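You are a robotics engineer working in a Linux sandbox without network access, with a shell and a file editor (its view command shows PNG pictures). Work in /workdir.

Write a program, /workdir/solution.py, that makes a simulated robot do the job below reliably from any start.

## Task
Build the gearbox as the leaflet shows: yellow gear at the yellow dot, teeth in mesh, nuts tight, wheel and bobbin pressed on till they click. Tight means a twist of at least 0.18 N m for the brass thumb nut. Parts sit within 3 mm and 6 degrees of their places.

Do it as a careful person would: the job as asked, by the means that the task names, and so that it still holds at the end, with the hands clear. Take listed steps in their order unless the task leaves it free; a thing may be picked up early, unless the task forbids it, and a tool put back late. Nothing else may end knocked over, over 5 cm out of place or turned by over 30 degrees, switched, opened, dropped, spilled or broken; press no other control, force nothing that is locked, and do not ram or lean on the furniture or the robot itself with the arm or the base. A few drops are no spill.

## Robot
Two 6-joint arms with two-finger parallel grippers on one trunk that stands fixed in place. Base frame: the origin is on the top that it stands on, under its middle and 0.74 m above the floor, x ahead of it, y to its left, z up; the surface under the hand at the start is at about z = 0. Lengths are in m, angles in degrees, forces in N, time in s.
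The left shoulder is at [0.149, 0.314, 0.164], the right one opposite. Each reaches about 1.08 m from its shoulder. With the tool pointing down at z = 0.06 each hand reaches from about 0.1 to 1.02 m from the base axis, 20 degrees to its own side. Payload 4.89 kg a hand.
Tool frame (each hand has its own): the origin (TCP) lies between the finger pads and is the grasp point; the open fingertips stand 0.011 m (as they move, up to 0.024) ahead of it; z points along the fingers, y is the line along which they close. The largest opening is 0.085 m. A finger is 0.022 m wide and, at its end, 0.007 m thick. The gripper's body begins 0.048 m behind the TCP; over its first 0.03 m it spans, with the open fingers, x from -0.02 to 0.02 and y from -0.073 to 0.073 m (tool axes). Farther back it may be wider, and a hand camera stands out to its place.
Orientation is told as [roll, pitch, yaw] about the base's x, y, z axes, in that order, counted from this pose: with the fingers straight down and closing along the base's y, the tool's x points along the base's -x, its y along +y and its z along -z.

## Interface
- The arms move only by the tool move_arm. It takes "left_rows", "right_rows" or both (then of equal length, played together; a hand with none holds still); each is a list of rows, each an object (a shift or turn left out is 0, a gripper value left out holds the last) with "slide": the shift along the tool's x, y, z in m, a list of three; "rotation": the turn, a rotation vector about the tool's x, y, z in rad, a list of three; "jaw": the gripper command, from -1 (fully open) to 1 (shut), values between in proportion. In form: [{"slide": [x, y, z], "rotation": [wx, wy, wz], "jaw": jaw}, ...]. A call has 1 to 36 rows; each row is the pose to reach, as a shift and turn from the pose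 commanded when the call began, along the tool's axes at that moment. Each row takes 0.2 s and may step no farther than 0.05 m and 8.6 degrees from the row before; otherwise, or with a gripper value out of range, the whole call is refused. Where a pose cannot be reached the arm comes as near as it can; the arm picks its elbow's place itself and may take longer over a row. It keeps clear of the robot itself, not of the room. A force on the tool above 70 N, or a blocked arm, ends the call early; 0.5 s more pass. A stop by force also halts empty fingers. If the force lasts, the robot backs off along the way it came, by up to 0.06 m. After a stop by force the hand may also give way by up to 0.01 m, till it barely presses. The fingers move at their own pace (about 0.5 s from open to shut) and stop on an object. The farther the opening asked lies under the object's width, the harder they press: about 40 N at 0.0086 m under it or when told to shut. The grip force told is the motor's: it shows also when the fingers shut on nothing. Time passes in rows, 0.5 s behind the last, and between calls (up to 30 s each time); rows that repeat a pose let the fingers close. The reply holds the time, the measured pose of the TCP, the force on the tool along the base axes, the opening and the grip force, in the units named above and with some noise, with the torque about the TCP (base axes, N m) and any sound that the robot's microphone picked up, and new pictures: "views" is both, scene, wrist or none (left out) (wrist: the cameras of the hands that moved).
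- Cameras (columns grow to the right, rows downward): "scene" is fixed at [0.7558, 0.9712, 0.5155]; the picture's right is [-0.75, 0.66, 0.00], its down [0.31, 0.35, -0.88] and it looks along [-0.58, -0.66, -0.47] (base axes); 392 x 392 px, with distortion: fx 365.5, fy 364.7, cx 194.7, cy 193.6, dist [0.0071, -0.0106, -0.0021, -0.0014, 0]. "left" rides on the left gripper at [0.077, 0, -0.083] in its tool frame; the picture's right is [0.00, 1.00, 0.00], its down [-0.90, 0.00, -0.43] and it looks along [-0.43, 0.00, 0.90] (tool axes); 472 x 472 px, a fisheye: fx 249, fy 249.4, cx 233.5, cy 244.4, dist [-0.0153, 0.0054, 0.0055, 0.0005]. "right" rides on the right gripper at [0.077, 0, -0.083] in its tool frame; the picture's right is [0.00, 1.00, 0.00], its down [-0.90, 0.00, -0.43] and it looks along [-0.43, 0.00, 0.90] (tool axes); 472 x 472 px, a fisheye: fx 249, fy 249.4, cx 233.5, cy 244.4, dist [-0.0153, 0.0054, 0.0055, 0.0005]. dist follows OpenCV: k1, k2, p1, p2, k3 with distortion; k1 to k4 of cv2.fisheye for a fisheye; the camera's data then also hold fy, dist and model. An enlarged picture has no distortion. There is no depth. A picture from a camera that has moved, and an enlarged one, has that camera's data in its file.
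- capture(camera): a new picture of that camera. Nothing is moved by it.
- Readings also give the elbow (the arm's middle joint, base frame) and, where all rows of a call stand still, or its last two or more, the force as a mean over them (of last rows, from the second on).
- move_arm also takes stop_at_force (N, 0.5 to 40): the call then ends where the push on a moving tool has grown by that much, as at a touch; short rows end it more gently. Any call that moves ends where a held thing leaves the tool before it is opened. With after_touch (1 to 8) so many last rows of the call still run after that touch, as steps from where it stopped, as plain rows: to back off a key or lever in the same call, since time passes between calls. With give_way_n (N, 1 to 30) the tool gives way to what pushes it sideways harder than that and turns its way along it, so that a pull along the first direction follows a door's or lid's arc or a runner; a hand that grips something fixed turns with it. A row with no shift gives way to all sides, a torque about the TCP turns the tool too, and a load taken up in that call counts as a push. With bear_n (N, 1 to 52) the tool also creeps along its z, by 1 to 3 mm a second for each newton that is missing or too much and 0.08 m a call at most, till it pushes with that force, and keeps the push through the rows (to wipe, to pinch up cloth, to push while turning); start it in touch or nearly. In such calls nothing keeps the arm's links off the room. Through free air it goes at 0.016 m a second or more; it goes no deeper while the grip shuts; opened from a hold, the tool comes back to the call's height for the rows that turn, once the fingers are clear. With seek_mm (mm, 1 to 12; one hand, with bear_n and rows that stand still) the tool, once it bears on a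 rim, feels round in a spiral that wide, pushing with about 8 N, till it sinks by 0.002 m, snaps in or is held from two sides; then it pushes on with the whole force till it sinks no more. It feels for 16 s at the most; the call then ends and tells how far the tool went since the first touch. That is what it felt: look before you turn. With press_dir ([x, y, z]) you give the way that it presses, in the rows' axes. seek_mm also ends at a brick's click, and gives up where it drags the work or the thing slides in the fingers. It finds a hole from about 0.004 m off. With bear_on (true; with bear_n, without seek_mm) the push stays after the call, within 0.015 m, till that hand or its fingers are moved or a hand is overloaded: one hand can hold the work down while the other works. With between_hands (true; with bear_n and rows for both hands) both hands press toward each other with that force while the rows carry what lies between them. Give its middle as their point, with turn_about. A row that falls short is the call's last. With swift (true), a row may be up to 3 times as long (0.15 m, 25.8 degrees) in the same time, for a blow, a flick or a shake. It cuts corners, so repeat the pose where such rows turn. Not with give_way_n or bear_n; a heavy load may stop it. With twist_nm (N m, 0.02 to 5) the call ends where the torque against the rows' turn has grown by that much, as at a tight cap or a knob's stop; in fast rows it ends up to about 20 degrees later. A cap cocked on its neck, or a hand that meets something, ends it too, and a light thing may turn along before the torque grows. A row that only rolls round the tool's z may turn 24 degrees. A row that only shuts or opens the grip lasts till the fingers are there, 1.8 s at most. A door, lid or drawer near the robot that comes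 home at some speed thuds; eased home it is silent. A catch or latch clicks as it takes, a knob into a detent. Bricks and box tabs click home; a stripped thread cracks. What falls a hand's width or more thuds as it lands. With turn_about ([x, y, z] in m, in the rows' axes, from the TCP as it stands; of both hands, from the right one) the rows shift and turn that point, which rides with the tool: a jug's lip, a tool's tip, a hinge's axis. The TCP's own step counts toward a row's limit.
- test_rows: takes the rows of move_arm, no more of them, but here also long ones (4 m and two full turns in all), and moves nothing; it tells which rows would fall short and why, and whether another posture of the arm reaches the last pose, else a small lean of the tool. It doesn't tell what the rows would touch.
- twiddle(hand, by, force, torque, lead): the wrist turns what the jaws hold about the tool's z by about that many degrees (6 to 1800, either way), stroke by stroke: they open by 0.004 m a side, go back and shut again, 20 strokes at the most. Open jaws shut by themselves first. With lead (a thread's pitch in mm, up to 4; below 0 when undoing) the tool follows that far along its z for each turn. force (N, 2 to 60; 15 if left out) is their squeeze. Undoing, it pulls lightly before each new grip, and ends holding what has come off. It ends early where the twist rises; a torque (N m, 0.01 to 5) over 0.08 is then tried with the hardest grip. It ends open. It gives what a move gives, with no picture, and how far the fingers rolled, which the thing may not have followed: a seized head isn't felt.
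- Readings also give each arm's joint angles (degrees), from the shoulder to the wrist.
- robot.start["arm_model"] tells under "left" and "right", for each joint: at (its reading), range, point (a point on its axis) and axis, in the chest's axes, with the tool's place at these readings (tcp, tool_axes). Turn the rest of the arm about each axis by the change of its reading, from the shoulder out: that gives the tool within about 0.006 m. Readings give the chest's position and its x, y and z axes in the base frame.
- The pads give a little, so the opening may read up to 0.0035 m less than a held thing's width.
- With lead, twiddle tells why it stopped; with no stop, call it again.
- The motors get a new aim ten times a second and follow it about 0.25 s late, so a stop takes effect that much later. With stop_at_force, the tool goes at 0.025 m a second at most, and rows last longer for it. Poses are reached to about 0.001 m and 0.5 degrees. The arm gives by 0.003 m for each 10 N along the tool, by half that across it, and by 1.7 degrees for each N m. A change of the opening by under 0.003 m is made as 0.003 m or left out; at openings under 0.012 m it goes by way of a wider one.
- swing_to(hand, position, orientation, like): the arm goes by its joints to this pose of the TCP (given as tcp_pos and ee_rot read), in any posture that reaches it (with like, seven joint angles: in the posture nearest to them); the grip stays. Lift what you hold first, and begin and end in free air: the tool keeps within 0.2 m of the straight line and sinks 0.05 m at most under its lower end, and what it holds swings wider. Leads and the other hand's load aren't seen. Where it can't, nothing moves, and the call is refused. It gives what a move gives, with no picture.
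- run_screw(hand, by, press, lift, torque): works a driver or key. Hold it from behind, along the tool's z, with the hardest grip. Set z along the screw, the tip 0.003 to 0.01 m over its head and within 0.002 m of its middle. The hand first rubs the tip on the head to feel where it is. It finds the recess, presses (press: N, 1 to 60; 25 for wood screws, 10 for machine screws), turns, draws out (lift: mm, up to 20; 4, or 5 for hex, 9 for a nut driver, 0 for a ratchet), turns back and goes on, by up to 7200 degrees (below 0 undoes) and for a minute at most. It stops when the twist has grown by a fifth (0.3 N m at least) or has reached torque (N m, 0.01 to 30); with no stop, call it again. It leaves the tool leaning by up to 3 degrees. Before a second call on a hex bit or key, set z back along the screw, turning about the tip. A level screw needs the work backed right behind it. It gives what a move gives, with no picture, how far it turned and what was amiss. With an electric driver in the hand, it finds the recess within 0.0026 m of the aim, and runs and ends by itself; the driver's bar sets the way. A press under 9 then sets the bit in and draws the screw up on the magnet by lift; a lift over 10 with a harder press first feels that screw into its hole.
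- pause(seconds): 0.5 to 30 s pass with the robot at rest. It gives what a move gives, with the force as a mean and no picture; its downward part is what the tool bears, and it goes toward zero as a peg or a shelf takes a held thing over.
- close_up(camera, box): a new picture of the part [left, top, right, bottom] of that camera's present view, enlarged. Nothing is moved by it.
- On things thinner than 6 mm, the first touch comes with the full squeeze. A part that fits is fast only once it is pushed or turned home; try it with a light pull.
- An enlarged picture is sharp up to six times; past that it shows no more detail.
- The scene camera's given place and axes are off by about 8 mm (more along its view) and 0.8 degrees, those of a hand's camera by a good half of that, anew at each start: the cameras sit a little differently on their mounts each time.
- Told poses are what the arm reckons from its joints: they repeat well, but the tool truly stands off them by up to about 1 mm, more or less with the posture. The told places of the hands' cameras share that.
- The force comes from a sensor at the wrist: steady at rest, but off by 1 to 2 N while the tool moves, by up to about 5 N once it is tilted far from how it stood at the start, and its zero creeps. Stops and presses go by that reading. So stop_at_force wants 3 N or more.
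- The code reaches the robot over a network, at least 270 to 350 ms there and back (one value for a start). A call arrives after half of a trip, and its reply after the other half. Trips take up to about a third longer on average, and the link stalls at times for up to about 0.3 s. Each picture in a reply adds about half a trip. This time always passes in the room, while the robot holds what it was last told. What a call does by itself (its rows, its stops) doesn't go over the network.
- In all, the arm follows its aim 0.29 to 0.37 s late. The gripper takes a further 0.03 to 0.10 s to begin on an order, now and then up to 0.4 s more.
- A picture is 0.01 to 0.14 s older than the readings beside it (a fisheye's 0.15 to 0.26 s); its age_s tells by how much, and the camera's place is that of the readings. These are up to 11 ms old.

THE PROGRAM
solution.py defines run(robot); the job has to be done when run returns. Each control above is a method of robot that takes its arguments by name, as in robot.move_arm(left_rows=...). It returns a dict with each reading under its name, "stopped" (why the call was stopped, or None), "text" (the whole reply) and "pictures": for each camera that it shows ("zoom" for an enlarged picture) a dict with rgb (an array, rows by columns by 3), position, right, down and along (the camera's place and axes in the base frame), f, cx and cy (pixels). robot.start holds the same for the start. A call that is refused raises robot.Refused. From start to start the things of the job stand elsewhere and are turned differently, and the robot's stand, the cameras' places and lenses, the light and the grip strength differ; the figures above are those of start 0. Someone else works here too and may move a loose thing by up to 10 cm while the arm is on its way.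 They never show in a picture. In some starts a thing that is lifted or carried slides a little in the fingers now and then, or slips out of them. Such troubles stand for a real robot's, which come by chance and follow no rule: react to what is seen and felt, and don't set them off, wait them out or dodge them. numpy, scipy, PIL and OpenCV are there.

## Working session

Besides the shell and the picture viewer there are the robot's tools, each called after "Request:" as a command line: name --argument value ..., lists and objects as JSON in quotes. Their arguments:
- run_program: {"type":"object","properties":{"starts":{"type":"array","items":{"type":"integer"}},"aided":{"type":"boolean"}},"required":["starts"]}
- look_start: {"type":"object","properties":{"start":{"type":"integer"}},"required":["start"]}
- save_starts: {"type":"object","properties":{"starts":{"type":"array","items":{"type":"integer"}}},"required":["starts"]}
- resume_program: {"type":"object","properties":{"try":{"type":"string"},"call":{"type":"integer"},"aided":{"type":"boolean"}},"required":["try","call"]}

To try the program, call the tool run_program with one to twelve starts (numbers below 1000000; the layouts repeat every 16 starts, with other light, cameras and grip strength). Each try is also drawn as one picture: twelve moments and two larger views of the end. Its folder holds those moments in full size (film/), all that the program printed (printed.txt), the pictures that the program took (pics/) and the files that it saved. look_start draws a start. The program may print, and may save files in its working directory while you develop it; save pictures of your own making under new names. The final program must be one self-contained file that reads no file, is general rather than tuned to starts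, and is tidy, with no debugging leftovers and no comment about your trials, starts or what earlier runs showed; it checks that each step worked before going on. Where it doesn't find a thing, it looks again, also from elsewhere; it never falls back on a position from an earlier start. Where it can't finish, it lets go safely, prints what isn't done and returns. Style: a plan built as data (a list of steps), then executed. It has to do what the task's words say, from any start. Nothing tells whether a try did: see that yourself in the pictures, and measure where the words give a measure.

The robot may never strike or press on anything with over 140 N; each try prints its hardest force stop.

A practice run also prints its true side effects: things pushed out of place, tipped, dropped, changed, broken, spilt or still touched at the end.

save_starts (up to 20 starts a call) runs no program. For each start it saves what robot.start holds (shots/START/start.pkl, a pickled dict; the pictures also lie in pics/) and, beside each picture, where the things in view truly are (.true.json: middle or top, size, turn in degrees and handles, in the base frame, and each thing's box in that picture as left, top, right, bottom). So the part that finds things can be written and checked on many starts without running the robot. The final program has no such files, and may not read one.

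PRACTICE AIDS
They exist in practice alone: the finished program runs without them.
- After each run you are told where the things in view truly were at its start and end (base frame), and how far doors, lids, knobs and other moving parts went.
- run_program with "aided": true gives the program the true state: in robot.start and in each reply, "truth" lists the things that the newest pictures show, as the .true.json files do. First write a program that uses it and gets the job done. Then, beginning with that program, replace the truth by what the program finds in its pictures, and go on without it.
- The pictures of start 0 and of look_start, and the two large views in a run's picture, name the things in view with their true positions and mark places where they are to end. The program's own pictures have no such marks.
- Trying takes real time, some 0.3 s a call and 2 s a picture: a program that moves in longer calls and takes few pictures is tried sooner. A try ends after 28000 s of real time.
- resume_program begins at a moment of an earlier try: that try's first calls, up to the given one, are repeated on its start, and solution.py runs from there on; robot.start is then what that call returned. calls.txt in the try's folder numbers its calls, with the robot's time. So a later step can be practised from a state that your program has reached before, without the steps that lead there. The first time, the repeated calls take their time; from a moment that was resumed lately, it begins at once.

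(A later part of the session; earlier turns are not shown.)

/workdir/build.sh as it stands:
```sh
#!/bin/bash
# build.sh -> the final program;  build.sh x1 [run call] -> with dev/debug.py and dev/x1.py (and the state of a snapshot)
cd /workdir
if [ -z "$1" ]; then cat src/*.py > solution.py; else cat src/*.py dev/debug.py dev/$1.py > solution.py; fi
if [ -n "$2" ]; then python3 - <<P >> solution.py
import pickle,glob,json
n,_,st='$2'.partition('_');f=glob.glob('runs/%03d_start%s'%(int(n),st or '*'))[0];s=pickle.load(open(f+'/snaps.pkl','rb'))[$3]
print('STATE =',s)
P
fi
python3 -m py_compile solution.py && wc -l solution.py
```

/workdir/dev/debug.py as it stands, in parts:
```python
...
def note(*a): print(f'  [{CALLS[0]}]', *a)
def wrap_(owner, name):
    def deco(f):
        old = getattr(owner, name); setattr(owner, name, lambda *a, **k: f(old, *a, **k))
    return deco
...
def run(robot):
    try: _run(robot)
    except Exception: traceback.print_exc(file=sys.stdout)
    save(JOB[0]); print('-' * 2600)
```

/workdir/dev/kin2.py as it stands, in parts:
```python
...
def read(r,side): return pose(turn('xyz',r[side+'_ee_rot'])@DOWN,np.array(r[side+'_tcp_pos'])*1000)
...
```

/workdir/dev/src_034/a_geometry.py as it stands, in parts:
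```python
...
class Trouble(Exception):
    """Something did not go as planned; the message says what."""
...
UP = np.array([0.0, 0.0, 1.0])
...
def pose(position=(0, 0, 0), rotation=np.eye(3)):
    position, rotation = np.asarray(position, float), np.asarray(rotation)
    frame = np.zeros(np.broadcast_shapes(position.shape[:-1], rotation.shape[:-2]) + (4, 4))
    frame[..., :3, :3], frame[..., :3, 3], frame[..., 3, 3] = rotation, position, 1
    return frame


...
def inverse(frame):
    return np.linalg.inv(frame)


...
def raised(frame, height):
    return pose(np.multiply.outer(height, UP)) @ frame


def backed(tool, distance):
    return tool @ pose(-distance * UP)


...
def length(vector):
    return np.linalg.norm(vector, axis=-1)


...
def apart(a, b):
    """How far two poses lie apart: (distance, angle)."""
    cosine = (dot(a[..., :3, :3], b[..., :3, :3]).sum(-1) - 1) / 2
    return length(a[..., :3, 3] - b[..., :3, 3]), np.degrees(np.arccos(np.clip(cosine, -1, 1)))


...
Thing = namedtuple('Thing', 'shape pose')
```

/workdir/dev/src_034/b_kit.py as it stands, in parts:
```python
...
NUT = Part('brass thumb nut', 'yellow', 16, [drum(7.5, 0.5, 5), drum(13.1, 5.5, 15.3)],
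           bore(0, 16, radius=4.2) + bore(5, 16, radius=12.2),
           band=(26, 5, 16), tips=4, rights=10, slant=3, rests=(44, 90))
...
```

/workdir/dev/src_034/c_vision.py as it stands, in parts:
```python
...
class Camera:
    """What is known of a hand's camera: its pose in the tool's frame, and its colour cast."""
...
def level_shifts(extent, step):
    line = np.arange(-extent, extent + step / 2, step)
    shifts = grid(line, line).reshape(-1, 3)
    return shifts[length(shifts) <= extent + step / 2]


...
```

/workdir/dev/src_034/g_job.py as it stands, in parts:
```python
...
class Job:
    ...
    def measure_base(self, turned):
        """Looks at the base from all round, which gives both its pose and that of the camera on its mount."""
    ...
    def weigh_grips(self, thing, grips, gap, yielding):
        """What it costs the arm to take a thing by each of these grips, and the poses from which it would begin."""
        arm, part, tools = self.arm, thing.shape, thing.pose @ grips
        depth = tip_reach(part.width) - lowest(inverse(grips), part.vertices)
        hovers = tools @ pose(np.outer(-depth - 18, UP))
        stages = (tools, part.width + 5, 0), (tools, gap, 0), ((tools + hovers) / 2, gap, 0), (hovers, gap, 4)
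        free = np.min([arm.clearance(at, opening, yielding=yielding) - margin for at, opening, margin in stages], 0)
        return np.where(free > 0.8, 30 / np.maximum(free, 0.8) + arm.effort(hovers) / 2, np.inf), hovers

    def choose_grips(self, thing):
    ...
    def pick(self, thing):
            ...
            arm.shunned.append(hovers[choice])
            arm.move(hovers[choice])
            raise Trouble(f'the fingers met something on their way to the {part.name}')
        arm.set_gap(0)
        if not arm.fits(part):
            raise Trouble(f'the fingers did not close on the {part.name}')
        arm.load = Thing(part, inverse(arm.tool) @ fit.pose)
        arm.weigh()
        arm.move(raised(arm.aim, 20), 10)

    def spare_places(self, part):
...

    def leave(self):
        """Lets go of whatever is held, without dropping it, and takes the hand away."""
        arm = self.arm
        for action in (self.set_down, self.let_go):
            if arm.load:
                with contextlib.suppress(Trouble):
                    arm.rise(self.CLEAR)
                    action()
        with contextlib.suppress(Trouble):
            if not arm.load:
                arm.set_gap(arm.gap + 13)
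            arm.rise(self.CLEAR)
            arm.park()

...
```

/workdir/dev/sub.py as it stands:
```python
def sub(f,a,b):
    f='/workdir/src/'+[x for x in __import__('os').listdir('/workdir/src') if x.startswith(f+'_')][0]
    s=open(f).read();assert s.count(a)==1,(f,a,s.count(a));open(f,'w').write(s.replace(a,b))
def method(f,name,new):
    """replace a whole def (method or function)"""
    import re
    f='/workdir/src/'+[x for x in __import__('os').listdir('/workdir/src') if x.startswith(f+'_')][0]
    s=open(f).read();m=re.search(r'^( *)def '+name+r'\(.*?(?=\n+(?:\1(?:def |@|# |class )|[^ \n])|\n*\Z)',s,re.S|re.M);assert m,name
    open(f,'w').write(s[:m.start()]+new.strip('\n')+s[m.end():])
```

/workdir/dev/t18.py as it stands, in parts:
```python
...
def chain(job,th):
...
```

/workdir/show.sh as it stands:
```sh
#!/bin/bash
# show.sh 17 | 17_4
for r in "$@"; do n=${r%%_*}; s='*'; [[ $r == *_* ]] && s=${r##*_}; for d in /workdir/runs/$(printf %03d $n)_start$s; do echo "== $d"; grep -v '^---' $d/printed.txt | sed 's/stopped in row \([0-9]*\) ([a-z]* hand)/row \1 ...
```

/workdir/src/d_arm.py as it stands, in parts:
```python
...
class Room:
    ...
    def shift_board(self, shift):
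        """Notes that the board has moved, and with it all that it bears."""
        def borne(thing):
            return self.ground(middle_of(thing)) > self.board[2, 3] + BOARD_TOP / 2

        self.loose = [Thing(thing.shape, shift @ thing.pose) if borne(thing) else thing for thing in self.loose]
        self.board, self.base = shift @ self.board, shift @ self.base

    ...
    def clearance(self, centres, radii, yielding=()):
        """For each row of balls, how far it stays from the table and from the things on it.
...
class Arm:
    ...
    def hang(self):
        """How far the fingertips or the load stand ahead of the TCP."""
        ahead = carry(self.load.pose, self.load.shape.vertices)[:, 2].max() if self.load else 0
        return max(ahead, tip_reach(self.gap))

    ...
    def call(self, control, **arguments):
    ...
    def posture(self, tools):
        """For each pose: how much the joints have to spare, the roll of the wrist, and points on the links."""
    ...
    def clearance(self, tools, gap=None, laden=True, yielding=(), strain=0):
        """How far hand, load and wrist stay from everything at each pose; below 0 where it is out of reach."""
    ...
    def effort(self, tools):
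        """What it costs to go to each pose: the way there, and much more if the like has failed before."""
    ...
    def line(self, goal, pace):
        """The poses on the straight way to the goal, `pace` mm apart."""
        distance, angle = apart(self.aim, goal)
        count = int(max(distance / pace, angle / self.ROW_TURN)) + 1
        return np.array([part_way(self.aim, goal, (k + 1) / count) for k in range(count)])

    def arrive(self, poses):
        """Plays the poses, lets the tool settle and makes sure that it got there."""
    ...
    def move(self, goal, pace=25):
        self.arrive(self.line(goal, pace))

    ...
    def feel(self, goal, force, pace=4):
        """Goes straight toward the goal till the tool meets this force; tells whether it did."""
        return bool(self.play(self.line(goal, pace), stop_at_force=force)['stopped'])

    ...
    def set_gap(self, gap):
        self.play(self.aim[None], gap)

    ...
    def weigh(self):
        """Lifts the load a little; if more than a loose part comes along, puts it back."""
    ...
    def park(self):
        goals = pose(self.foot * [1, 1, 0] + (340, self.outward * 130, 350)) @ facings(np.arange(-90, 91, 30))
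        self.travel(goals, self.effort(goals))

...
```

```bash
cd /workdir && python3 - <<'P'
exec(open('/workdir/dev/sub.py').read())
method('d','play','''    def rows(self, poses):
        """The poses as the robot takes them: as shifts and turns from the pose last commanded."""
        steps = inverse(self.aim) @ poses
        turns = Rotation.from_matrix(steps[:, :3, :3]).as_rotvec()
        return [{'slide': list(step[:3, 3] / 1000), 'rotation': list(by)} for step, by in zip(steps, turns)]

    def reaches(self, poses):
        return 'fall short' not in self.call('test_rows', **{self.side + '_rows': self.rows(poses)})['text']

    def play(self, poses, gap=None, **options):
        """Takes the tool through these poses, a row each, and gives the last reply."""
        for batch in (poses[first:first + 20] for first in range(0, len(poses), 20)):
            rows = self.rows(batch)
            if gap is not None:
                rows[0]['jaw'] = float(np.clip(1 - gap / 42.5, -1, 1))
            reply = self.call('move_arm', **{self.side + '_rows': rows}, **options)
            self.aim = batch[-1]
            if reply['stopped'] or 'bear_n' in options or apart(self.aim, self.tool)[0] > 4:
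                self.aim = self.tool
                break
        return reply
''')
method('d','rise','''    def lift(self, height, pace):
        """Goes up by so much: straight, or else on the least slant that is free and within the arm's reach."""
        straight, *slanted = (self.line(pose(shift + height * UP) @ self.aim, pace)
                              for shift in sorted(level_shifts(60, 30), key=length))
        ways = itertools.chain([straight], (way for way in slanted if self.clearance(way, strain=20).min() > 0))
        self.arrive(next(filter(self.reaches, ways), straight))

    def rise(self, height):
        """Goes up, if need be, till fingertips and load are at least this high."""
        self.aim = self.tool
        if self.load:
            self.weigh()
        lack = height - (self.aim[2, 3] - self.hang())
        if lack > 1:
            self.lift(lack, 15)
''')
sub('g',"        arm.move(raised(arm.aim, 20), 10)\n","        arm.lift(20, 10)\n")
sub('g','''        return np.where(free > 0.8, 30 / np.maximum(free, 0.8) + arm.effort(hovers) / 2, np.inf), hovers
''','''        cramped = arm.posture(raised(tools, 100))[0] < 0
        return np.where(free > 0.8, 30 / np.maximum(free, 0.8) + arm.effort(hovers) / 2 + 150 * cramped, np.inf), hovers
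''')
method('g','leave','''    def leave(self):
        """Lets go of whatever is held, without dropping it, and takes the hand away."""
        arm = self.arm
        for action in (lambda: arm.rise(self.CLEAR), self.set_down, self.let_go):
            with contextlib.suppress(Trouble):
                if arm.load:
                    action()
        with contextlib.suppress(Trouble):
            if not arm.load:
                arm.set_gap(arm.gap + 13)
            arm.rise(self.CLEAR)
            arm.park()
''')
P
grep -n "snap" runs/030_start104/printed.txt | tail -5
cat > dev/x11.py <<'P'
@wrap_(Arm, 'lift')
def _(old, self, height, pace):
    a = self.tool; old(self, height, pace); d = (self.tool - a)[:3, 3]
    if length(d[:2]) > 5: note('slanted lift', d)
@wrap_(Job, '__init__')
def _(old, job, robot):
    old(job, robot); arm, room = job.arm, job.room; room.loose = []
    def prepare():
        grip = arm.tool; arm.load = Thing(NUT, inverse(grip) @ pose((152, -482, 0.4)))
        arm.weigh(); arm.lift(20, 10); a = arm.aim; arm.rise(job.CLEAR)
        arm.move(a, 15); arm.move(raised(grip, 3), 5); arm.feel(raised(grip, -1), 4); arm.load = None; arm.set_gap(40); arm.move(backed(arm.aim, 40)); arm.rise(job.CLEAR)
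        arm.camera.mount = Camera(robot.capture(camera='right')['pictures']['right'], arm.tool).mount
        f = job.measure_base(0); room.shift_board(f.pose @ inverse(room.base))
    job.prepare = prepare
@wrap_(Job, 'carry_out')
def _(old, job, step):
    if step in job.done: return
    old(job, step); raise Trouble('enough')
P
cat dev/fake.py | head -30
```

```text
91:far nut tight (snap 324, t 906)
102:bobbin clicked onto the red gear (snap 357, t 1116)
112:  [387] move_arm {'stop_at_force': 28} {'stopped': "stopped in row 10 (right hand): the force on the tool changed by as much as was asked; the commanded pose now lies on the row's line, as far along as the tool got", 'heard': 'snap'} gap 0.0 tool [ 37.8   1.2 102.4]
114:hand wheel clicked onto the yellow gear (snap 390, t 1185)
124:  [420] move_arm {'stop_at_force': 28} {'stopped': "stopped in row 10 (right hand): the force on the tool changed by as much as was asked; the commanded pose now lies on the row's line, as far along as the tool got", 'heard': 'snap'} gap 0.0 tool [-52.7   0.   90.7]
# a kinematic stand-in for the robot, to catch plain errors offline
import pickle,sys
src=open('/workdir/solution.py').read();exec(src)
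class Fake:
    class Refused(Exception):pass
    def __init__(s,n):
        s.start=pickle.load(open(f'/workdir/shots/{n}/start.pkl','rb'));s.r=dict(s.start);s.r['pictures']={};s.rows=0
    def move_arm(s,**k):
        side='left' if 'left_rows' in k else 'right';rows=k[side+'_rows'];assert 1<=len(rows)<=36
        T0=pose(1000*np.array(s.r[side+'_tcp_pos']),turn('xyz',s.r[side+'_ee_rot'])@FINGERS_DOWN);P=T0
        for r in rows:
            T=T0@nudge(np.r_[np.array(r['slide'])*1000,np.degrees(r['rotation'])]);d,a=apart(P,T);assert d<50 and a<8.6,(d,a);P=T;s.rows+=1
            if 'jaw' in r:s.r[side+'_finger_gap']=.0425*(1-r['jaw'])
        s.r[side+'_tcp_pos']=list(T[:3,3]/1000);s.r[side+'_ee_rot']=list(Rotation.from_matrix(T[:3,:3]@FINGERS_DOWN).as_euler('xyz',degrees=True));s.r['stopped']=None
        return dict(s.r)
if __name__=='__main__':
  for n in (8,13):
    f=Fake(n);job=Job(f);t=time.time();job.find_kit();print(job.arm.side,f.rows,time.time()-t)
    g=job.room.base
    for yaw, pitch, distance in ((0, 0, 250), (0, 25, 330), (90, 12, 250), (180, 0, 250), (180, 25, 220)):
        job.arm.look_from(g[:3,3],distance,heading(g[:3,0])+yaw,pitch);print(carry(inverse(g),job.arm.tool[:3,3]),job.arm.polar(job.arm.tool),f.rows,round(time.time()-t,1))
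    for x in (-320, -160, 0, 160, 320):
        job.arm.look_from(carry(job.room.board, (x, -50, 0)), 290, heading(job.room.board[:3, 1]), 25);print(carry(inverse(g),job.arm.tool[:3,3]),job.arm.polar(job.arm.tool),f.rows,round(time.time()-t,1))
```

```bash
cd /workdir && N=$(grep "nut tight at the yellow dot (snap" runs/030_start104/printed.txt | sed 's/.*snap \([0-9]*\).*/\1/') && echo $N && ./build.sh x11 30_104 $N && awk 'length>120{print FILENAME": "FNR": "length}' src/*.py
```

```text
219
1884 solution.py
```

Request:
resume_program --try "034_start120" --call 272

```text
start 120: the program ran to its end; ended at 1036 s after 119 calls; force stops 0; side effects: none; picture: runs/036_start120/film.png
truly, at the start (base frame, m): steel axle middle [0.148, -0.014, 0.048], turned -45.0 degrees; steel axle middle [0.18, -0.046, 0.048], turned -45.0 degrees; steel axle middle [0.212, -0.078, 0.048], turned -45.0 degrees; small yellow gear middle [0.166, -0.138, 0.044], turned -45.0 degrees; blue double gear middle [0.463, -0.35, 0.027], turned -45.0 degrees; white spacer middle [0.289, -0.476, 0.006], turned -92.0 degrees; white spacer middle [0.091, -0.134, 0.02], turned 96.0 degrees; large red gear middle [0.468, -0.454, 0.038], turned -45.0 degrees; teal bridge bar middle [0.343, -0.209, 0.03], turned -45.0 degrees; brass thumb nut middle [0.111, -0.214, 0.022], turned 131.0 degrees; brass thumb nut middle [0.398, -0.498, 0.022], turned 27.0 degrees; black hand wheel middle [0.106, -0.078, 0.023], turned -45.0 degrees; green bobbin middle [0.541, -0.399, 0.029], turned -45.0 degrees; gearbox leaflet middle [0.431, -0.064, 0.133], turned -46.0 degrees; gearbox kit board middle [0.293, -0.258, 0.015], turned -45.0 degrees; gearbox base middle [0.269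, -0.283, 0.052], turned -45.0 degrees
truly, at the end (base frame, m): steel axle middle [0.232, -0.246, 0.048], turned -120.0 degrees; small yellow gear middle [0.232, -0.246, 0.06], turned -82.0 degrees; blue double gear middle [0.264, -0.278, 0.043], turned -45.0 degrees; white spacer middle [0.296, -0.309, 0.036], turned -61.0 degrees; large red gear middle [0.296, -0.31, 0.066], turned -27.0 degrees; teal bridge bar middle [0.27, -0.283, 0.073], turned -45.0 degrees; brass thumb nut middle [0.199, -0.212, 0.085], turned -120.0 degrees; brass thumb nut middle [0.398, -0.498, 0.022], turned 27.0 degrees; black hand wheel middle [0.106, -0.078, 0.023], turned -45.0 degrees; green bobbin middle [0.541, -0.399, 0.029], turned -45.0 degrees; gearbox base middle [0.269, -0.283, 0.052], turned -45.0 degrees
---------------------------------------------------------------------------------------------------------------------------------------------------------------------------------------------------------------------------------------------------------------------------------------------------------------------------------------------------------------------------------------------------------------------------------------------------------------------------------------------------------------------------------------------------------------------------------------------------------------------------------------------------------------------------------------------------------------------------------------------------------------------------------------------------------------------------------------------------------------------------------------------------------------------------------------------------------------------------------------------------------------------------------------------------------------------------------------------------------------------------------------------------------------------------------------------------------------------------------------------------------------------------------------------------------------------------------------------------------------------------------------------------------------------------------------------------------------------------------------------------------------------------------------------------------------------------------------------------------------------------------------------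------------------------------------------------------------------------------------------------------------------------------------------------------------------------------------------------------------------------------------------------------------------------------------------------------------------------------------------------------------------------------------------------------------------------------------------------------------------------------------------------------------------------------------------------------------------------------------------------------------------------------------------------------------------------------------------------------------------------------------------------------------------------------------------------------------------------------------------------------------------------------------------------------------------------------------------------------
```

```bash
cd /workdir && ./show.sh 36_120 | cut -c1-190 | head -60
```

```text
== /workdir/runs/036_start120
 [225] slanted lift [ -0.5 -30.6 20.7]
 [250] base [ 269. -281.8 29.8 0. 0. -45. ] mount [ 78.7 1.8 -87.2 -20. -20. 88.8] 0.5
nut tight at the yellow dot (snap 250, t 695)
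 [250] overview (20, 90)
 [264] inspect [ 541. -403.] green bobbin -> green bobbin [ 541.6 -398.8 29.1] tilt 0 [0.7]
 [269] inspect [ 152. -481.] brass thumb nut -> brass thumb nut [ 152.7 -480.9 6.5] tilt 0 [0.59, 0.0]
 [273] inspect [ 398. -497.] brass thumb nut -> brass thumb nut [ 398.9 -497.5 22.5] tilt 0 [0.75]
 [277] inspect [108. -72.] black hand wheel -> black hand wheel [105.8 -77.2 23.4] tilt 0 [0.68]
 [288] slanted lift [ 0.3 -30.6 20.3]
 [288] picked brass thumb nut slant 35 tool 35 middle [ 8.1 0.3 21.5] gap 24.8
 [288] set down
 [291] in hand: tool 30 lean 4 shift [-0.6 -0.1 -0.5] turn [ 0. -0.6 0. ] [0.66, 0.79, 0.78]
 [298] inspect [ 294. -540.] brass thumb nut -> brass thumb nut [ 296. -536.4 8.2] tilt 0 [0.72]
 [306] picked brass thumb nut slant 0 tool 0 middle [-0.3 -0.3 19.7] gap 25.8
 [309] in hand: tool 0 lean 0 shift [-0.4 0.6 0.1] turn [-0. 0.2 -0. ] [0.76, 0.77, 0.55]
 [311] lowered [0.4 0.1 0.3]
 [315] sight [0.1 0.3 6.5] spin 0 support 0.73
 [319] twiddle {'by': 1260, 'torque': 0.288} {'stopped': None, 'fingers rolled': 980.0, 'strokes': 6} gap 38.4 tool [-99.6 -0.4 74.1]
 [321] twiddle {'by': 1260, 'torque': 0.288} {'stopped': None, 'fingers rolled': 900.0, 'strokes': 6} gap 38.4 tool [-99.3 -0.9 73.2]
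 [323] twiddle {'by': 1260, 'torque': 0.288} {'stopped': 'the twist at the wrist rose to the torque asked for', 'fingers rolled': 304.0, 'strokes': 4} gap 38.8 tool [-99.8 -0.3 76.1]
 [325] move_arm {'twist_nm': 0.23399999999999999} {'stopped': 'row 4: the torque grew by the amount asked'} gap 25.5 tool [-99.8 -0.2 76.2]
 [333] base moved [ 0.9 0.1 -0.2] [0.47, 0.47]
 [335] sight [-0.2 -0.6 0.5] spin -0 support 0.83
Stopped: enough
Not done: far nut tight, bobbin clicked onto the red gear, hand wheel clicked onto the yellow gear
```

```bash
cd /workdir && cat dev/x7.py; echo ------; cat dev/x9.py; cat brief.sh; ls runs | sed 's/_start.*//' | uniq -c | tr '\n' ' '
```

```text
RNG = []; WANT = set(); TRUTH = {}
@wrap_(Job, 'carry_out')
def _(old, job, step):
    if not RNG: RNG.append(np.random.default_rng(int(job.arm.first_view.rgb.sum()) % 100000))
    WANT.clear()
    if RNG[0].random() < {AXLE: .3, SPACER: .25, NUT: .25}.get(step.part, .6): WANT.add(1)
    old(job, step)
@wrap_(Arm, 'travel')
def _(old, arm, goals, costs):
    if arm.load and WANT:
        WANT.clear(); route = arm.route(goals[np.argmin(costs)])
        if route is not None:
            k = 1 + int(RNG[0].random() * 0.6 * len(route)); arm.play(route[:k]); arm.play(np.array([arm.aim] * 2))
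            note('DROP', arm.load.shape.name, middle_of(arm.held), 'row', k, 'of', len(route))
            arm.set_gap(arm.load.shape.width + 12); arm.play(np.array([arm.aim] * 4)); arm.set_gap(0)
    return old(arm, goals, costs)
@wrap_(Arm, 'call')
def _(old, self, control, **a):
    r = old(self, control, **a)
    if LOG and LOG[-1]['n'] == CALLS[0]: LOG[-1]['truth'] = r.get('truth')
    return r
------
RNG = []; WANT = set()
class Enough(Exception): pass
@wrap_(Arm, 'travel')
def _(old, arm, goals, costs):
    if arm.load and WANT:
        WANT.clear(); rng = RNG[0]; arm.move(raised(arm.aim, 30 + 25 * (arm.load.shape is AXLE)))
        m = pose(middle_of(arm.held))
        G = np.array([pose(rng.uniform(0, 50) * compass(rng.uniform(0, 360))) @ m @ nudge(np.r_[0, 0, 0, rng.uniform(30, 50) * compass(rng.uniform(0, 360))]) @ inverse(m) @ arm.aim for _ in range(30)])
        ok = [g for g in G if arm.clearance(arm.line(g, 10)).min() > 8]
        if ok: arm.move(ok[0])
        note('DROP', arm.load.shape.name, middle_of(arm.held), round(tilt_of(arm.held.pose)))
        arm.set_gap(arm.load.shape.width + 12); arm.play(np.array([arm.aim] * 4)); arm.set_gap(0)
    return old(arm, goals, costs)
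@wrap_(Job, 'lower')
def _(old, job, step):
    note('LINED UP'); job.set_down(); raise Enough()
@wrap_(Arm, 'call')
def _(old, self, control, **a):
    r = old(self, control, **a)
    if LOG and LOG[-1]['n'] == CALLS[0]: LOG[-1]['truth'] = r.get('truth')
    return r
def _run(robot):
    job = Job(robot); Job.TRIES = 4; job.prepare()
    RNG.append(np.random.default_rng(int(job.arm.first_view.rgb.sum()) % 100000))
    for k in [0, *RNG[0].permutation([4, 5, 6, 11, 12])[:3]]:
        WANT.add(1)
        try: job.carry_out(PLAN[k])
        except Enough: pass
        except Trouble as t: print('FAILED', t); job.leave()
    job.leave()
#!/bin/bash
# only what is out of the ordinary
/workdir/show.sh "$@" | python3 -c "
import sys,re
step=''
for l in sys.stdin:
    l=l.rstrip()
    if '(snap' in l: step=l;continue
    odd=not l.startswith(' [') or 'set down' in l or 'bear_n' in l or 'left the' in l or 'weight' in l and abs(float(l.split()[-1]))>2.4 or 'overview' in l and '[15]' not in l
    if 'inspect' in l: odd=('-> [' in l) or not re.search(r'tilt [012] ',l) or step!=''
    if 'picked' in l: odd='slant 0 tool 0' not in l and 'slant 0 tool 1 ' not in l
    if 'sight' in l: odd=float(l.split()[-1])<0.52
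    if 'in hand' in l: odd=float(re.findall(r'0\.\d+',l)[-3])<0.47 or max(abs(float(x)) for x in l.split('shift [')[1].split(']')[0].split())>1.1 or 'lean 0 ' not in l and 'lean 1 ' not in l
    if 'base moved' in l: odd=max(abs(float(x)) for x in re.findall(r'-?\d+\.\d*',l.split('moved')[1].split(']')[0]))>0.7 or float(re.findall(r'0\.\d+',l)[-1])<0.45
    if 'move_arm' in l and 'stop_at' not in l and 'twist' not in l: odd=True
    if odd:
        if step: print(step);step=''
        print(l[:190])
"
      1 002       1 003       1 004       1 005       1 006       1 007       1 008       1 009       1 010       1 011       1 012       1 013       1 014       1 015       1 016       3 017       3 018       6 019       1 020       7 021       7 022       6 023       1 024       1 025       1 026       4 027       7 028       1 029      12 030       1 031       1 032       1 033      12 034       1 035       1 036 
```

```bash
cd /workdir && sed -i "s/save(JOB\[0\]); print('-' \* 2600)/save(JOB[0]); print(' ' * 2600 + '.')/" dev/debug.py && ./build.sh x7 && cat show.sh
```

```text
1886 solution.py
#!/bin/bash
# show.sh 17 | 17_4
for r in "$@"; do n=${r%%_*}; s='*'; [[ $r == *_* ]] && s=${r##*_}; for d in /workdir/runs/$(printf %03d $n)_start$s; do echo "== $d"; grep -v '^---' $d/printed.txt | sed 's/stopped in row \([0-9]*\) ([a-z]* hand)/row \1/; s/; the commanded pose[^"'"'"']*\('"'"'s line, as far along as the tool got\)\?//; s/the force on the tool changed by as much as was asked/force/; s/  */ /g' | cut -c1-300; done; done
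```

Request:
run_program --starts '[1024,1025,1037,1031,1034,1038]' --aided true

```text
start 1024: the simulator could not run this start; take another

start 1025: the program ran to its end; ended at 1699 s after 631 calls; force stops 0; side effects: none; picture: runs/037_start1025/film.png
truly, at the start (base frame, m): steel axle middle [0.552, 0.417, 0.048], turned -135.0 degrees; steel axle middle [0.52, 0.385, 0.048], turned -135.0 degrees; steel axle middle [0.488, 0.354, 0.048], turned -135.0 degrees; small yellow gear middle [0.428, 0.4, 0.044], turned -135.0 degrees; blue double gear middle [0.231, 0.055, 0.027], turned -140.0 degrees; white spacer middle [0.083, 0.261, 0.006], turned 25.0 degrees; white spacer middle [0.442, 0.578, 0.006], turned 36.0 degrees; large red gear middle [0.085, 0.066, 0.038], turned 36.0 degrees; teal bridge bar middle [0.357, 0.223, 0.03], turned -135.0 degrees; brass thumb nut middle [0.349, 0.534, 0.008], turned -128.0 degrees; brass thumb nut middle [0.123, 0.228, 0.022], turned -12.0 degrees; black hand wheel middle [0.488, 0.46, 0.023], turned -135.0 degrees; green bobbin middle [0.166, 0.025, 0.029], turned -135.0 degrees; gearbox leaflet middle [0.464, 0.059, 0.133], turned -134.0 degrees; gearbox base middle [0.283, 0.297, 0.052], turned -135.0 degrees; gearbox kit board middle [0.308, 0.272, 0.015], turned -135.0 degrees
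truly, at the end (base frame, m): steel axle middle [0.321, 0.334, 0.048], turned -169.0 degrees; steel axle middle [0.257, 0.27, 0.048], turned -150.0 degrees; steel axle middle [0.289, 0.302, 0.048], turned -135.0 degrees; small yellow gear middle [0.321, 0.333, 0.06], turned -160.0 degrees; blue double gear middle [0.289, 0.301, 0.043], turned -140.0 degrees; white spacer middle [0.257, 0.27, 0.036], turned -34.0 degrees; white spacer middle [0.289, 0.302, 0.062], turned -35.0 degrees; large red gear middle [0.257, 0.27, 0.066], turned 46.0 degrees; teal bridge bar middle [0.284, 0.296, 0.073], turned -135.0 degrees; brass thumb nut middle [0.354, 0.367, 0.085], turned -108.0 degrees; brass thumb nut middle [0.213, 0.226, 0.085], turned -81.0 degrees; black hand wheel middle [0.321, 0.333, 0.088], turned -165.0 degrees; green bobbin middle [0.257, 0.27, 0.094], turned -133.0 degrees; gearbox base middle [0.283, 0.297, 0.052], turned -135.0 degrees; gearbox kit board middle [0.308, 0.272, 0.015], turned -135.0 degrees
                                                                                                                                                                                                                                                                                                                                                                                                                                                                                                                                                                                                                                                                                                                                                                                                                                                                                                                                                                                                                                                                                                                                                                                                                                                                                                                                                                                                                   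                                                                                                                                                                                                                                                                                                                                                                                                                                                                                                                                                                                                                                                                                                                                                                                                                                                                                                                                                                                                                                                                                                                                                                               .

start 1037: the simulator could not run this start; take another

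start 1031: the program ran to its end; ended at 1597 s after 530 calls; force stops 0; side effects: none; picture: runs/037_start1031/film.png
truly, at the start (base frame, m): steel axle middle [0.148, -0.014, 0.048], turned -45.0 degrees; steel axle middle [0.18, -0.046, 0.048], turned -45.0 degrees; steel axle middle [0.212, -0.078, 0.048], turned -45.0 degrees; small yellow gear middle [0.166, -0.138, 0.044], turned -45.0 degrees; blue double gear middle [0.463, -0.35, 0.027], turned -45.0 degrees; white spacer middle [0.381, -0.416, 0.02], turned -9.0 degrees; white spacer middle [0.042, -0.132, 0.02], turned -157.0 degrees; large red gear middle [0.44, -0.475, 0.038], turned -145.0 degrees; teal bridge bar middle [0.343, -0.209, 0.03], turned -45.0 degrees; brass thumb nut middle [0.07, -0.189, 0.022], turned 70.0 degrees; brass thumb nut middle [0.382, -0.517, 0.012], turned -163.0 degrees; black hand wheel middle [0.106, -0.078, 0.023], turned -45.0 degrees; green bobbin middle [0.541, -0.399, 0.029], turned -45.0 degrees; gearbox leaflet middle [0.394, 0.001, 0.133], turned -36.0 degrees; gearbox kit board middle [0.294, -0.258, 0.015], turned -45.0 degrees; gearbox base middle [0.269, -0.283, 0.052], turned -45.0 degrees
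truly, at the end (base frame, m): steel axle middle [0.295, -0.309, 0.048], turned -104.0 degrees; steel axle middle [0.264, -0.277, 0.048], turned -90.0 degrees; steel axle middle [0.232, -0.245, 0.048], turned -14.0 degrees; small yellow gear middle [0.232, -0.245, 0.06], turned -81.0 degrees; blue double gear middle [0.264, -0.277, 0.043], turned -45.0 degrees; white spacer middle [0.295, -0.309, 0.036], turned -1.0 degrees; white spacer middle [0.264, -0.277, 0.062], turned 128.0 degrees; large red gear middle [0.295, -0.309, 0.066], turned -99.0 degrees; teal bridge bar middle [0.269, -0.283, 0.073], turned -45.0 degrees; brass thumb nut middle [0.198, -0.212, 0.085], turned 24.0 degrees; brass thumb nut middle [0.339, -0.354, 0.085], turned -60.0 degrees; black hand wheel middle [0.232, -0.245, 0.088], turned -75.0 degrees; green bobbin middle [0.295, -0.309, 0.094], turned -59.0 degrees; gearbox base middle [0.269, -0.283, 0.052], turned -45.0 degrees
                                                                                                                                                                                                                                                                                                                                                                                                                                                                                                                                                                                                                                                                                                                                                                                                                                                                                                                                                                                                                                                                                                                                                                                                                                                                                                                                                                                                                                                                                  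                                                                                                                                                                                                                                                                                                                                                                                                                                                                                                                                                                                                                                                                                                                                                                                                                                                                                                                                                                                                                                                                                                                .

start 1034: the program ran to its end; ended at 1743 s after 676 calls; force stops 0; side effects: none; picture: runs/037_start1034/film.png
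truly, at the start (base frame, m): steel axle middle [0.148, -0.014, 0.048], turned -45.0 degrees; steel axle middle [0.18, -0.046, 0.048], turned -45.0 degrees; steel axle middle [0.212, -0.078, 0.048], turned -45.0 degrees; small yellow gear middle [0.166, -0.138, 0.044], turned -45.0 degrees; blue double gear middle [0.463, -0.35, 0.027], turned -45.0 degrees; white spacer middle [0.4, -0.385, 0.02], turned -45.0 degrees; white spacer middle [0.059, -0.156, 0.02], turned 128.0 degrees; large red gear middle [0.515, -0.512, 0.03], turned -39.0 degrees; teal bridge bar middle [0.343, -0.209, 0.03], turned -45.0 degrees; brass thumb nut middle [0.05, -0.238, 0.008], turned 133.0 degrees; brass thumb nut middle [0.369, -0.461, 0.022], turned -25.0 degrees; black hand wheel middle [0.106, -0.078, 0.023], turned -45.0 degrees; green bobbin middle [0.541, -0.399, 0.029], turned -45.0 degrees; gearbox leaflet middle [0.57, -0.151, 0.133], turned -55.0 degrees; gearbox base middle [0.269, -0.283, 0.052], turned -45.0 degrees; gearbox kit board middle [0.293, -0.258, 0.015], turned -45.0 degrees
truly, at the end (base frame, m): steel axle middle [0.232, -0.245, 0.048], turned -96.0 degrees; steel axle middle [0.264, -0.277, 0.048], turned -76.0 degrees; small yellow gear middle [0.232, -0.246, 0.06], turned -81.0 degrees; blue double gear middle [0.264, -0.278, 0.043], turned -45.0 degrees; white spacer middle [0.295, -0.31, 0.036], turned -30.0 degrees; large red gear middle [0.296, -0.31, 0.066], turned 27.0 degrees; teal bridge bar middle [0.269, -0.283, 0.073], turned -45.0 degrees; brass thumb nut middle [0.339, -0.354, 0.085], turned -73.0 degrees; brass thumb nut middle [0.198, -0.212, 0.085], turned -14.0 degrees; black hand wheel middle [0.232, -0.246, 0.088], turned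 -88.0 degrees; green bobbin middle [0.296, -0.31, 0.094], turned -45.0 degrees; gearbox base middle [0.269, -0.283, 0.052], turned -45.0 degrees
                                                                                                                                                                                                                                                                                                                                                                                                                                                                                                                                                                                                                                                                                                                                                                                                                                                                                                                                                                                                                                                                                                                                                                                                                                                                                                                                                                                                                                                                                                                                                                                                                                                                                                                                                                                                                                                                                                                                                                                                                                                                                                                                                                                                                                                                                                                                              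                                                                                                                                                                                                                                                    .

start 1038: the program ran to its end; ended at 1818 s after 674 calls; force stops 0; side effects: none; picture: runs/037_start1038/film.png
truly, at the start (base frame, m): steel axle middle [0.148, -0.014, 0.048], turned -45.0 degrees; steel axle middle [0.18, -0.046, 0.048], turned -45.0 degrees; steel axle middle [0.212, -0.078, 0.048], turned -45.0 degrees; small yellow gear middle [0.166, -0.138, 0.044], turned -45.0 degrees; blue double gear middle [0.463, -0.35, 0.027], turned -45.0 degrees; white spacer middle [0.365, -0.519, 0.006], turned -9.0 degrees; white spacer middle [0.023, -0.139, 0.02], turned -175.0 degrees; large red gear middle [0.503, -0.519, 0.031], turned 48.0 degrees; teal bridge bar middle [0.343, -0.209, 0.03], turned -45.0 degrees; brass thumb nut middle [0.117, -0.198, 0.022], turned 122.0 degrees; brass thumb nut middle [0.305, -0.49, 0.008], turned 158.0 degrees; black hand wheel middle [0.106, -0.078, 0.023], turned -45.0 degrees; green bobbin middle [0.541, -0.399, 0.029], turned -45.0 degrees; gearbox leaflet middle [0.442, -0.022, 0.133], turned -45.0 degrees; gearbox kit board middle [0.293, -0.258, 0.015], turned -45.0 degrees; gearbox base middle [0.269, -0.283, 0.052], turned -45.0 degrees
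truly, at the end (base frame, m): steel axle middle [0.294, -0.31, 0.048], turned -105.0 degrees; steel axle middle [0.262, -0.278, 0.048], turned -76.0 degrees; steel axle middle [0.23, -0.246, 0.048], turned -67.0 degrees; small yellow gear middle [0.23, -0.246, 0.06], turned -147.0 degrees; blue double gear middle [0.262, -0.278, 0.043], turned -47.0 degrees; white spacer middle [0.294, -0.309, 0.036], turned 79.0 degrees; white spacer middle [0.262, -0.278, 0.062], turned 123.0 degrees; large red gear middle [0.294, -0.309, 0.066], turned 64.0 degrees; teal bridge bar middle [0.267, -0.283, 0.073], turned -45.0 degrees; brass thumb nut middle [0.196, -0.213, 0.085], turned -3.0 degrees; brass thumb nut middle [0.338, -0.354, 0.085], turned -135.0 degrees; black hand wheel middle [0.23, -0.246, 0.088], turned -60.0 degrees; green bobbin middle [0.294, -0.309, 0.094], turned -60.0 degrees; gearbox base middle [0.267, -0.283, 0.052], turned -45.0 degrees
                                                                                                                                                                                                                                                                                                                                                                                                                                                                                                                                                                                                                                                                                                                                                                                                                                                                                                                                                                                                                                                                                                                                                                                                                                                                                                                                                                                                                                                                                     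                                                                                                                                                                                                                                                                                                                                                                                                                                                                                                                                                                                                                                                                                                                                                                                                                                                                                                                                                                                                                                                                                                             .
```

```bash
cd /workdir && ./show.sh 37 2>/dev/null | grep -v "(snap" | grep -E "^==|DROP|^[a-zA-Z]" | cut -c1-130
```

```text
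== /workdir/runs/037_start1025
 [92] DROP steel axle [551.2 418. 144.4] row 3 of 13
axle at the yellow dot: the steel axle slipped out of the fingers
 [165] DROP white spacer [ 83.2 260.3 100.4] row 3 of 25
spacer on the far axle: the white spacer slipped out of the fingers
 [206] DROP blue double gear [283.2 153.7 126.7] row 6 of 12
blue gear on the middle axle: the blue double gear slipped out of the fingers
 [332] DROP small yellow gear [427.8 400.6 118.7] row 2 of 9
yellow gear in mesh at the yellow dot: the small yellow gear slipped out of the fingers
 [372] DROP white spacer [403. 432.5 121. ] row 8 of 15
spacer on the blue gear: the white spacer slipped out of the fingers
 [526] DROP brass thumb nut [278.9 582.5 54.1] row 1 of 16
far nut tight: the brass thumb nut slipped out of the fingers
The gearbox is built.
== /workdir/runs/037_start1031
 [187] DROP white spacer [ 343. -358.2 120.6] row 5 of 9
spacer on the far axle: the white spacer slipped out of the fingers
 [263] DROP large red gear [ 424.4 -444.8 137.8] row 4 of 12
red gear in mesh on the far axle: the large red gear slipped out of the fingers
 [461] DROP green bobbin [ 507.1 -382.2 154.4] row 5 of 13
bobbin clicked onto the red gear: the green bobbin slipped out of the fingers
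The gearbox is built.
== /workdir/runs/037_start1034
 [87] DROP steel axle [ 290.6 -117. 123.5] row 7 of 15
axle at the yellow dot: the steel axle slipped out of the fingers
 [146] DROP steel axle [ 259.3 -132.2 124.4] row 6 of 14
far axle: the steel axle slipped out of the fingers
 [252] DROP blue double gear [ 462.7 -350. 102.1] row 2 of 11
blue gear on the middle axle: the blue double gear slipped out of the fingers
 [293] DROP large red gear [ 473.7 -447.8 138.7] row 5 of 13
red gear in mesh on the far axle: the large red gear slipped out of the fingers
 [337] DROP small yellow gear [ 165.7 -138.7 93.5] row 1 of 10
yellow gear in mesh at the yellow dot: the small yellow gear slipped out of the fingers
 [379] DROP white spacer [ 58.7 -156.8 69.1] row 1 of 17
spacer on the blue gear: the white spacer slipped out of the fingers
 [422] DROP teal bridge bar [ 320.9 -236.6 122.5] row 4 of 7
bridge bar on the posts: the teal bridge bar slipped out of the fingers
bridge bar on the posts: the teal bridge bar lay where the hand could not take it
 [617] DROP black hand wheel [ 245. -110.8 123.6] row 7 of 12
hand wheel clicked onto the yellow gear: the black hand wheel slipped out of the fingers
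The gearbox is built.
== /workdir/runs/037_start1038
 [89] DROP steel axle [212.4 -77.5 123.6] row 2 of 10
axle at the yellow dot: the steel axle slipped out of the fingers
 [129] DROP steel axle [ 264.6 -213.2 124.5] row 7 of 12
middle axle: the steel axle slipped out of the fingers
 [189] DROP white spacer [ 359.6 -447.6 120.8] row 7 of 16
spacer on the far axle: the white spacer slipped out of the fingers
 [250] DROP large red gear [ 466.1 -453.2 139. ] row 5 of 13
red gear in mesh on the far axle: the large red gear slipped out of the fingers
 [294] DROP small yellow gear [ 201.3 -180.4 144.3] row 5 of 10
yellow gear in mesh at the yellow dot: the small yellow gear slipped out of the fingers
 [460] DROP brass thumb nut [ 292.1 -576.5 112.6] row 13 of 21
far nut tight: the brass thumb nut slipped out of the fingers
 [577] DROP green bobbin [ 540.1 -399. 103.8] row 2 of 13
bobbin clicked onto the red gear: the green bobbin slipped out of the fingers
 [627] DROP black hand wheel [105.5 -78.2 72.1] row 1 of 12
hand wheel clicked onto the yellow gear: the black hand wheel slipped out of the fingers
The gearbox is built.
```

```bash
cd /workdir && ./build.sh && rm -rf dev/src_038 && cp -r src dev/src_038 && grep -c "development\|pickle\|truth" solution.py; awk 'length>120' solution.py | wc -l; md5sum solution.py
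```

```text
1770 solution.py
0
0
fc7d56c2000d16bdc032fc138b9dae4c  solution.py
```

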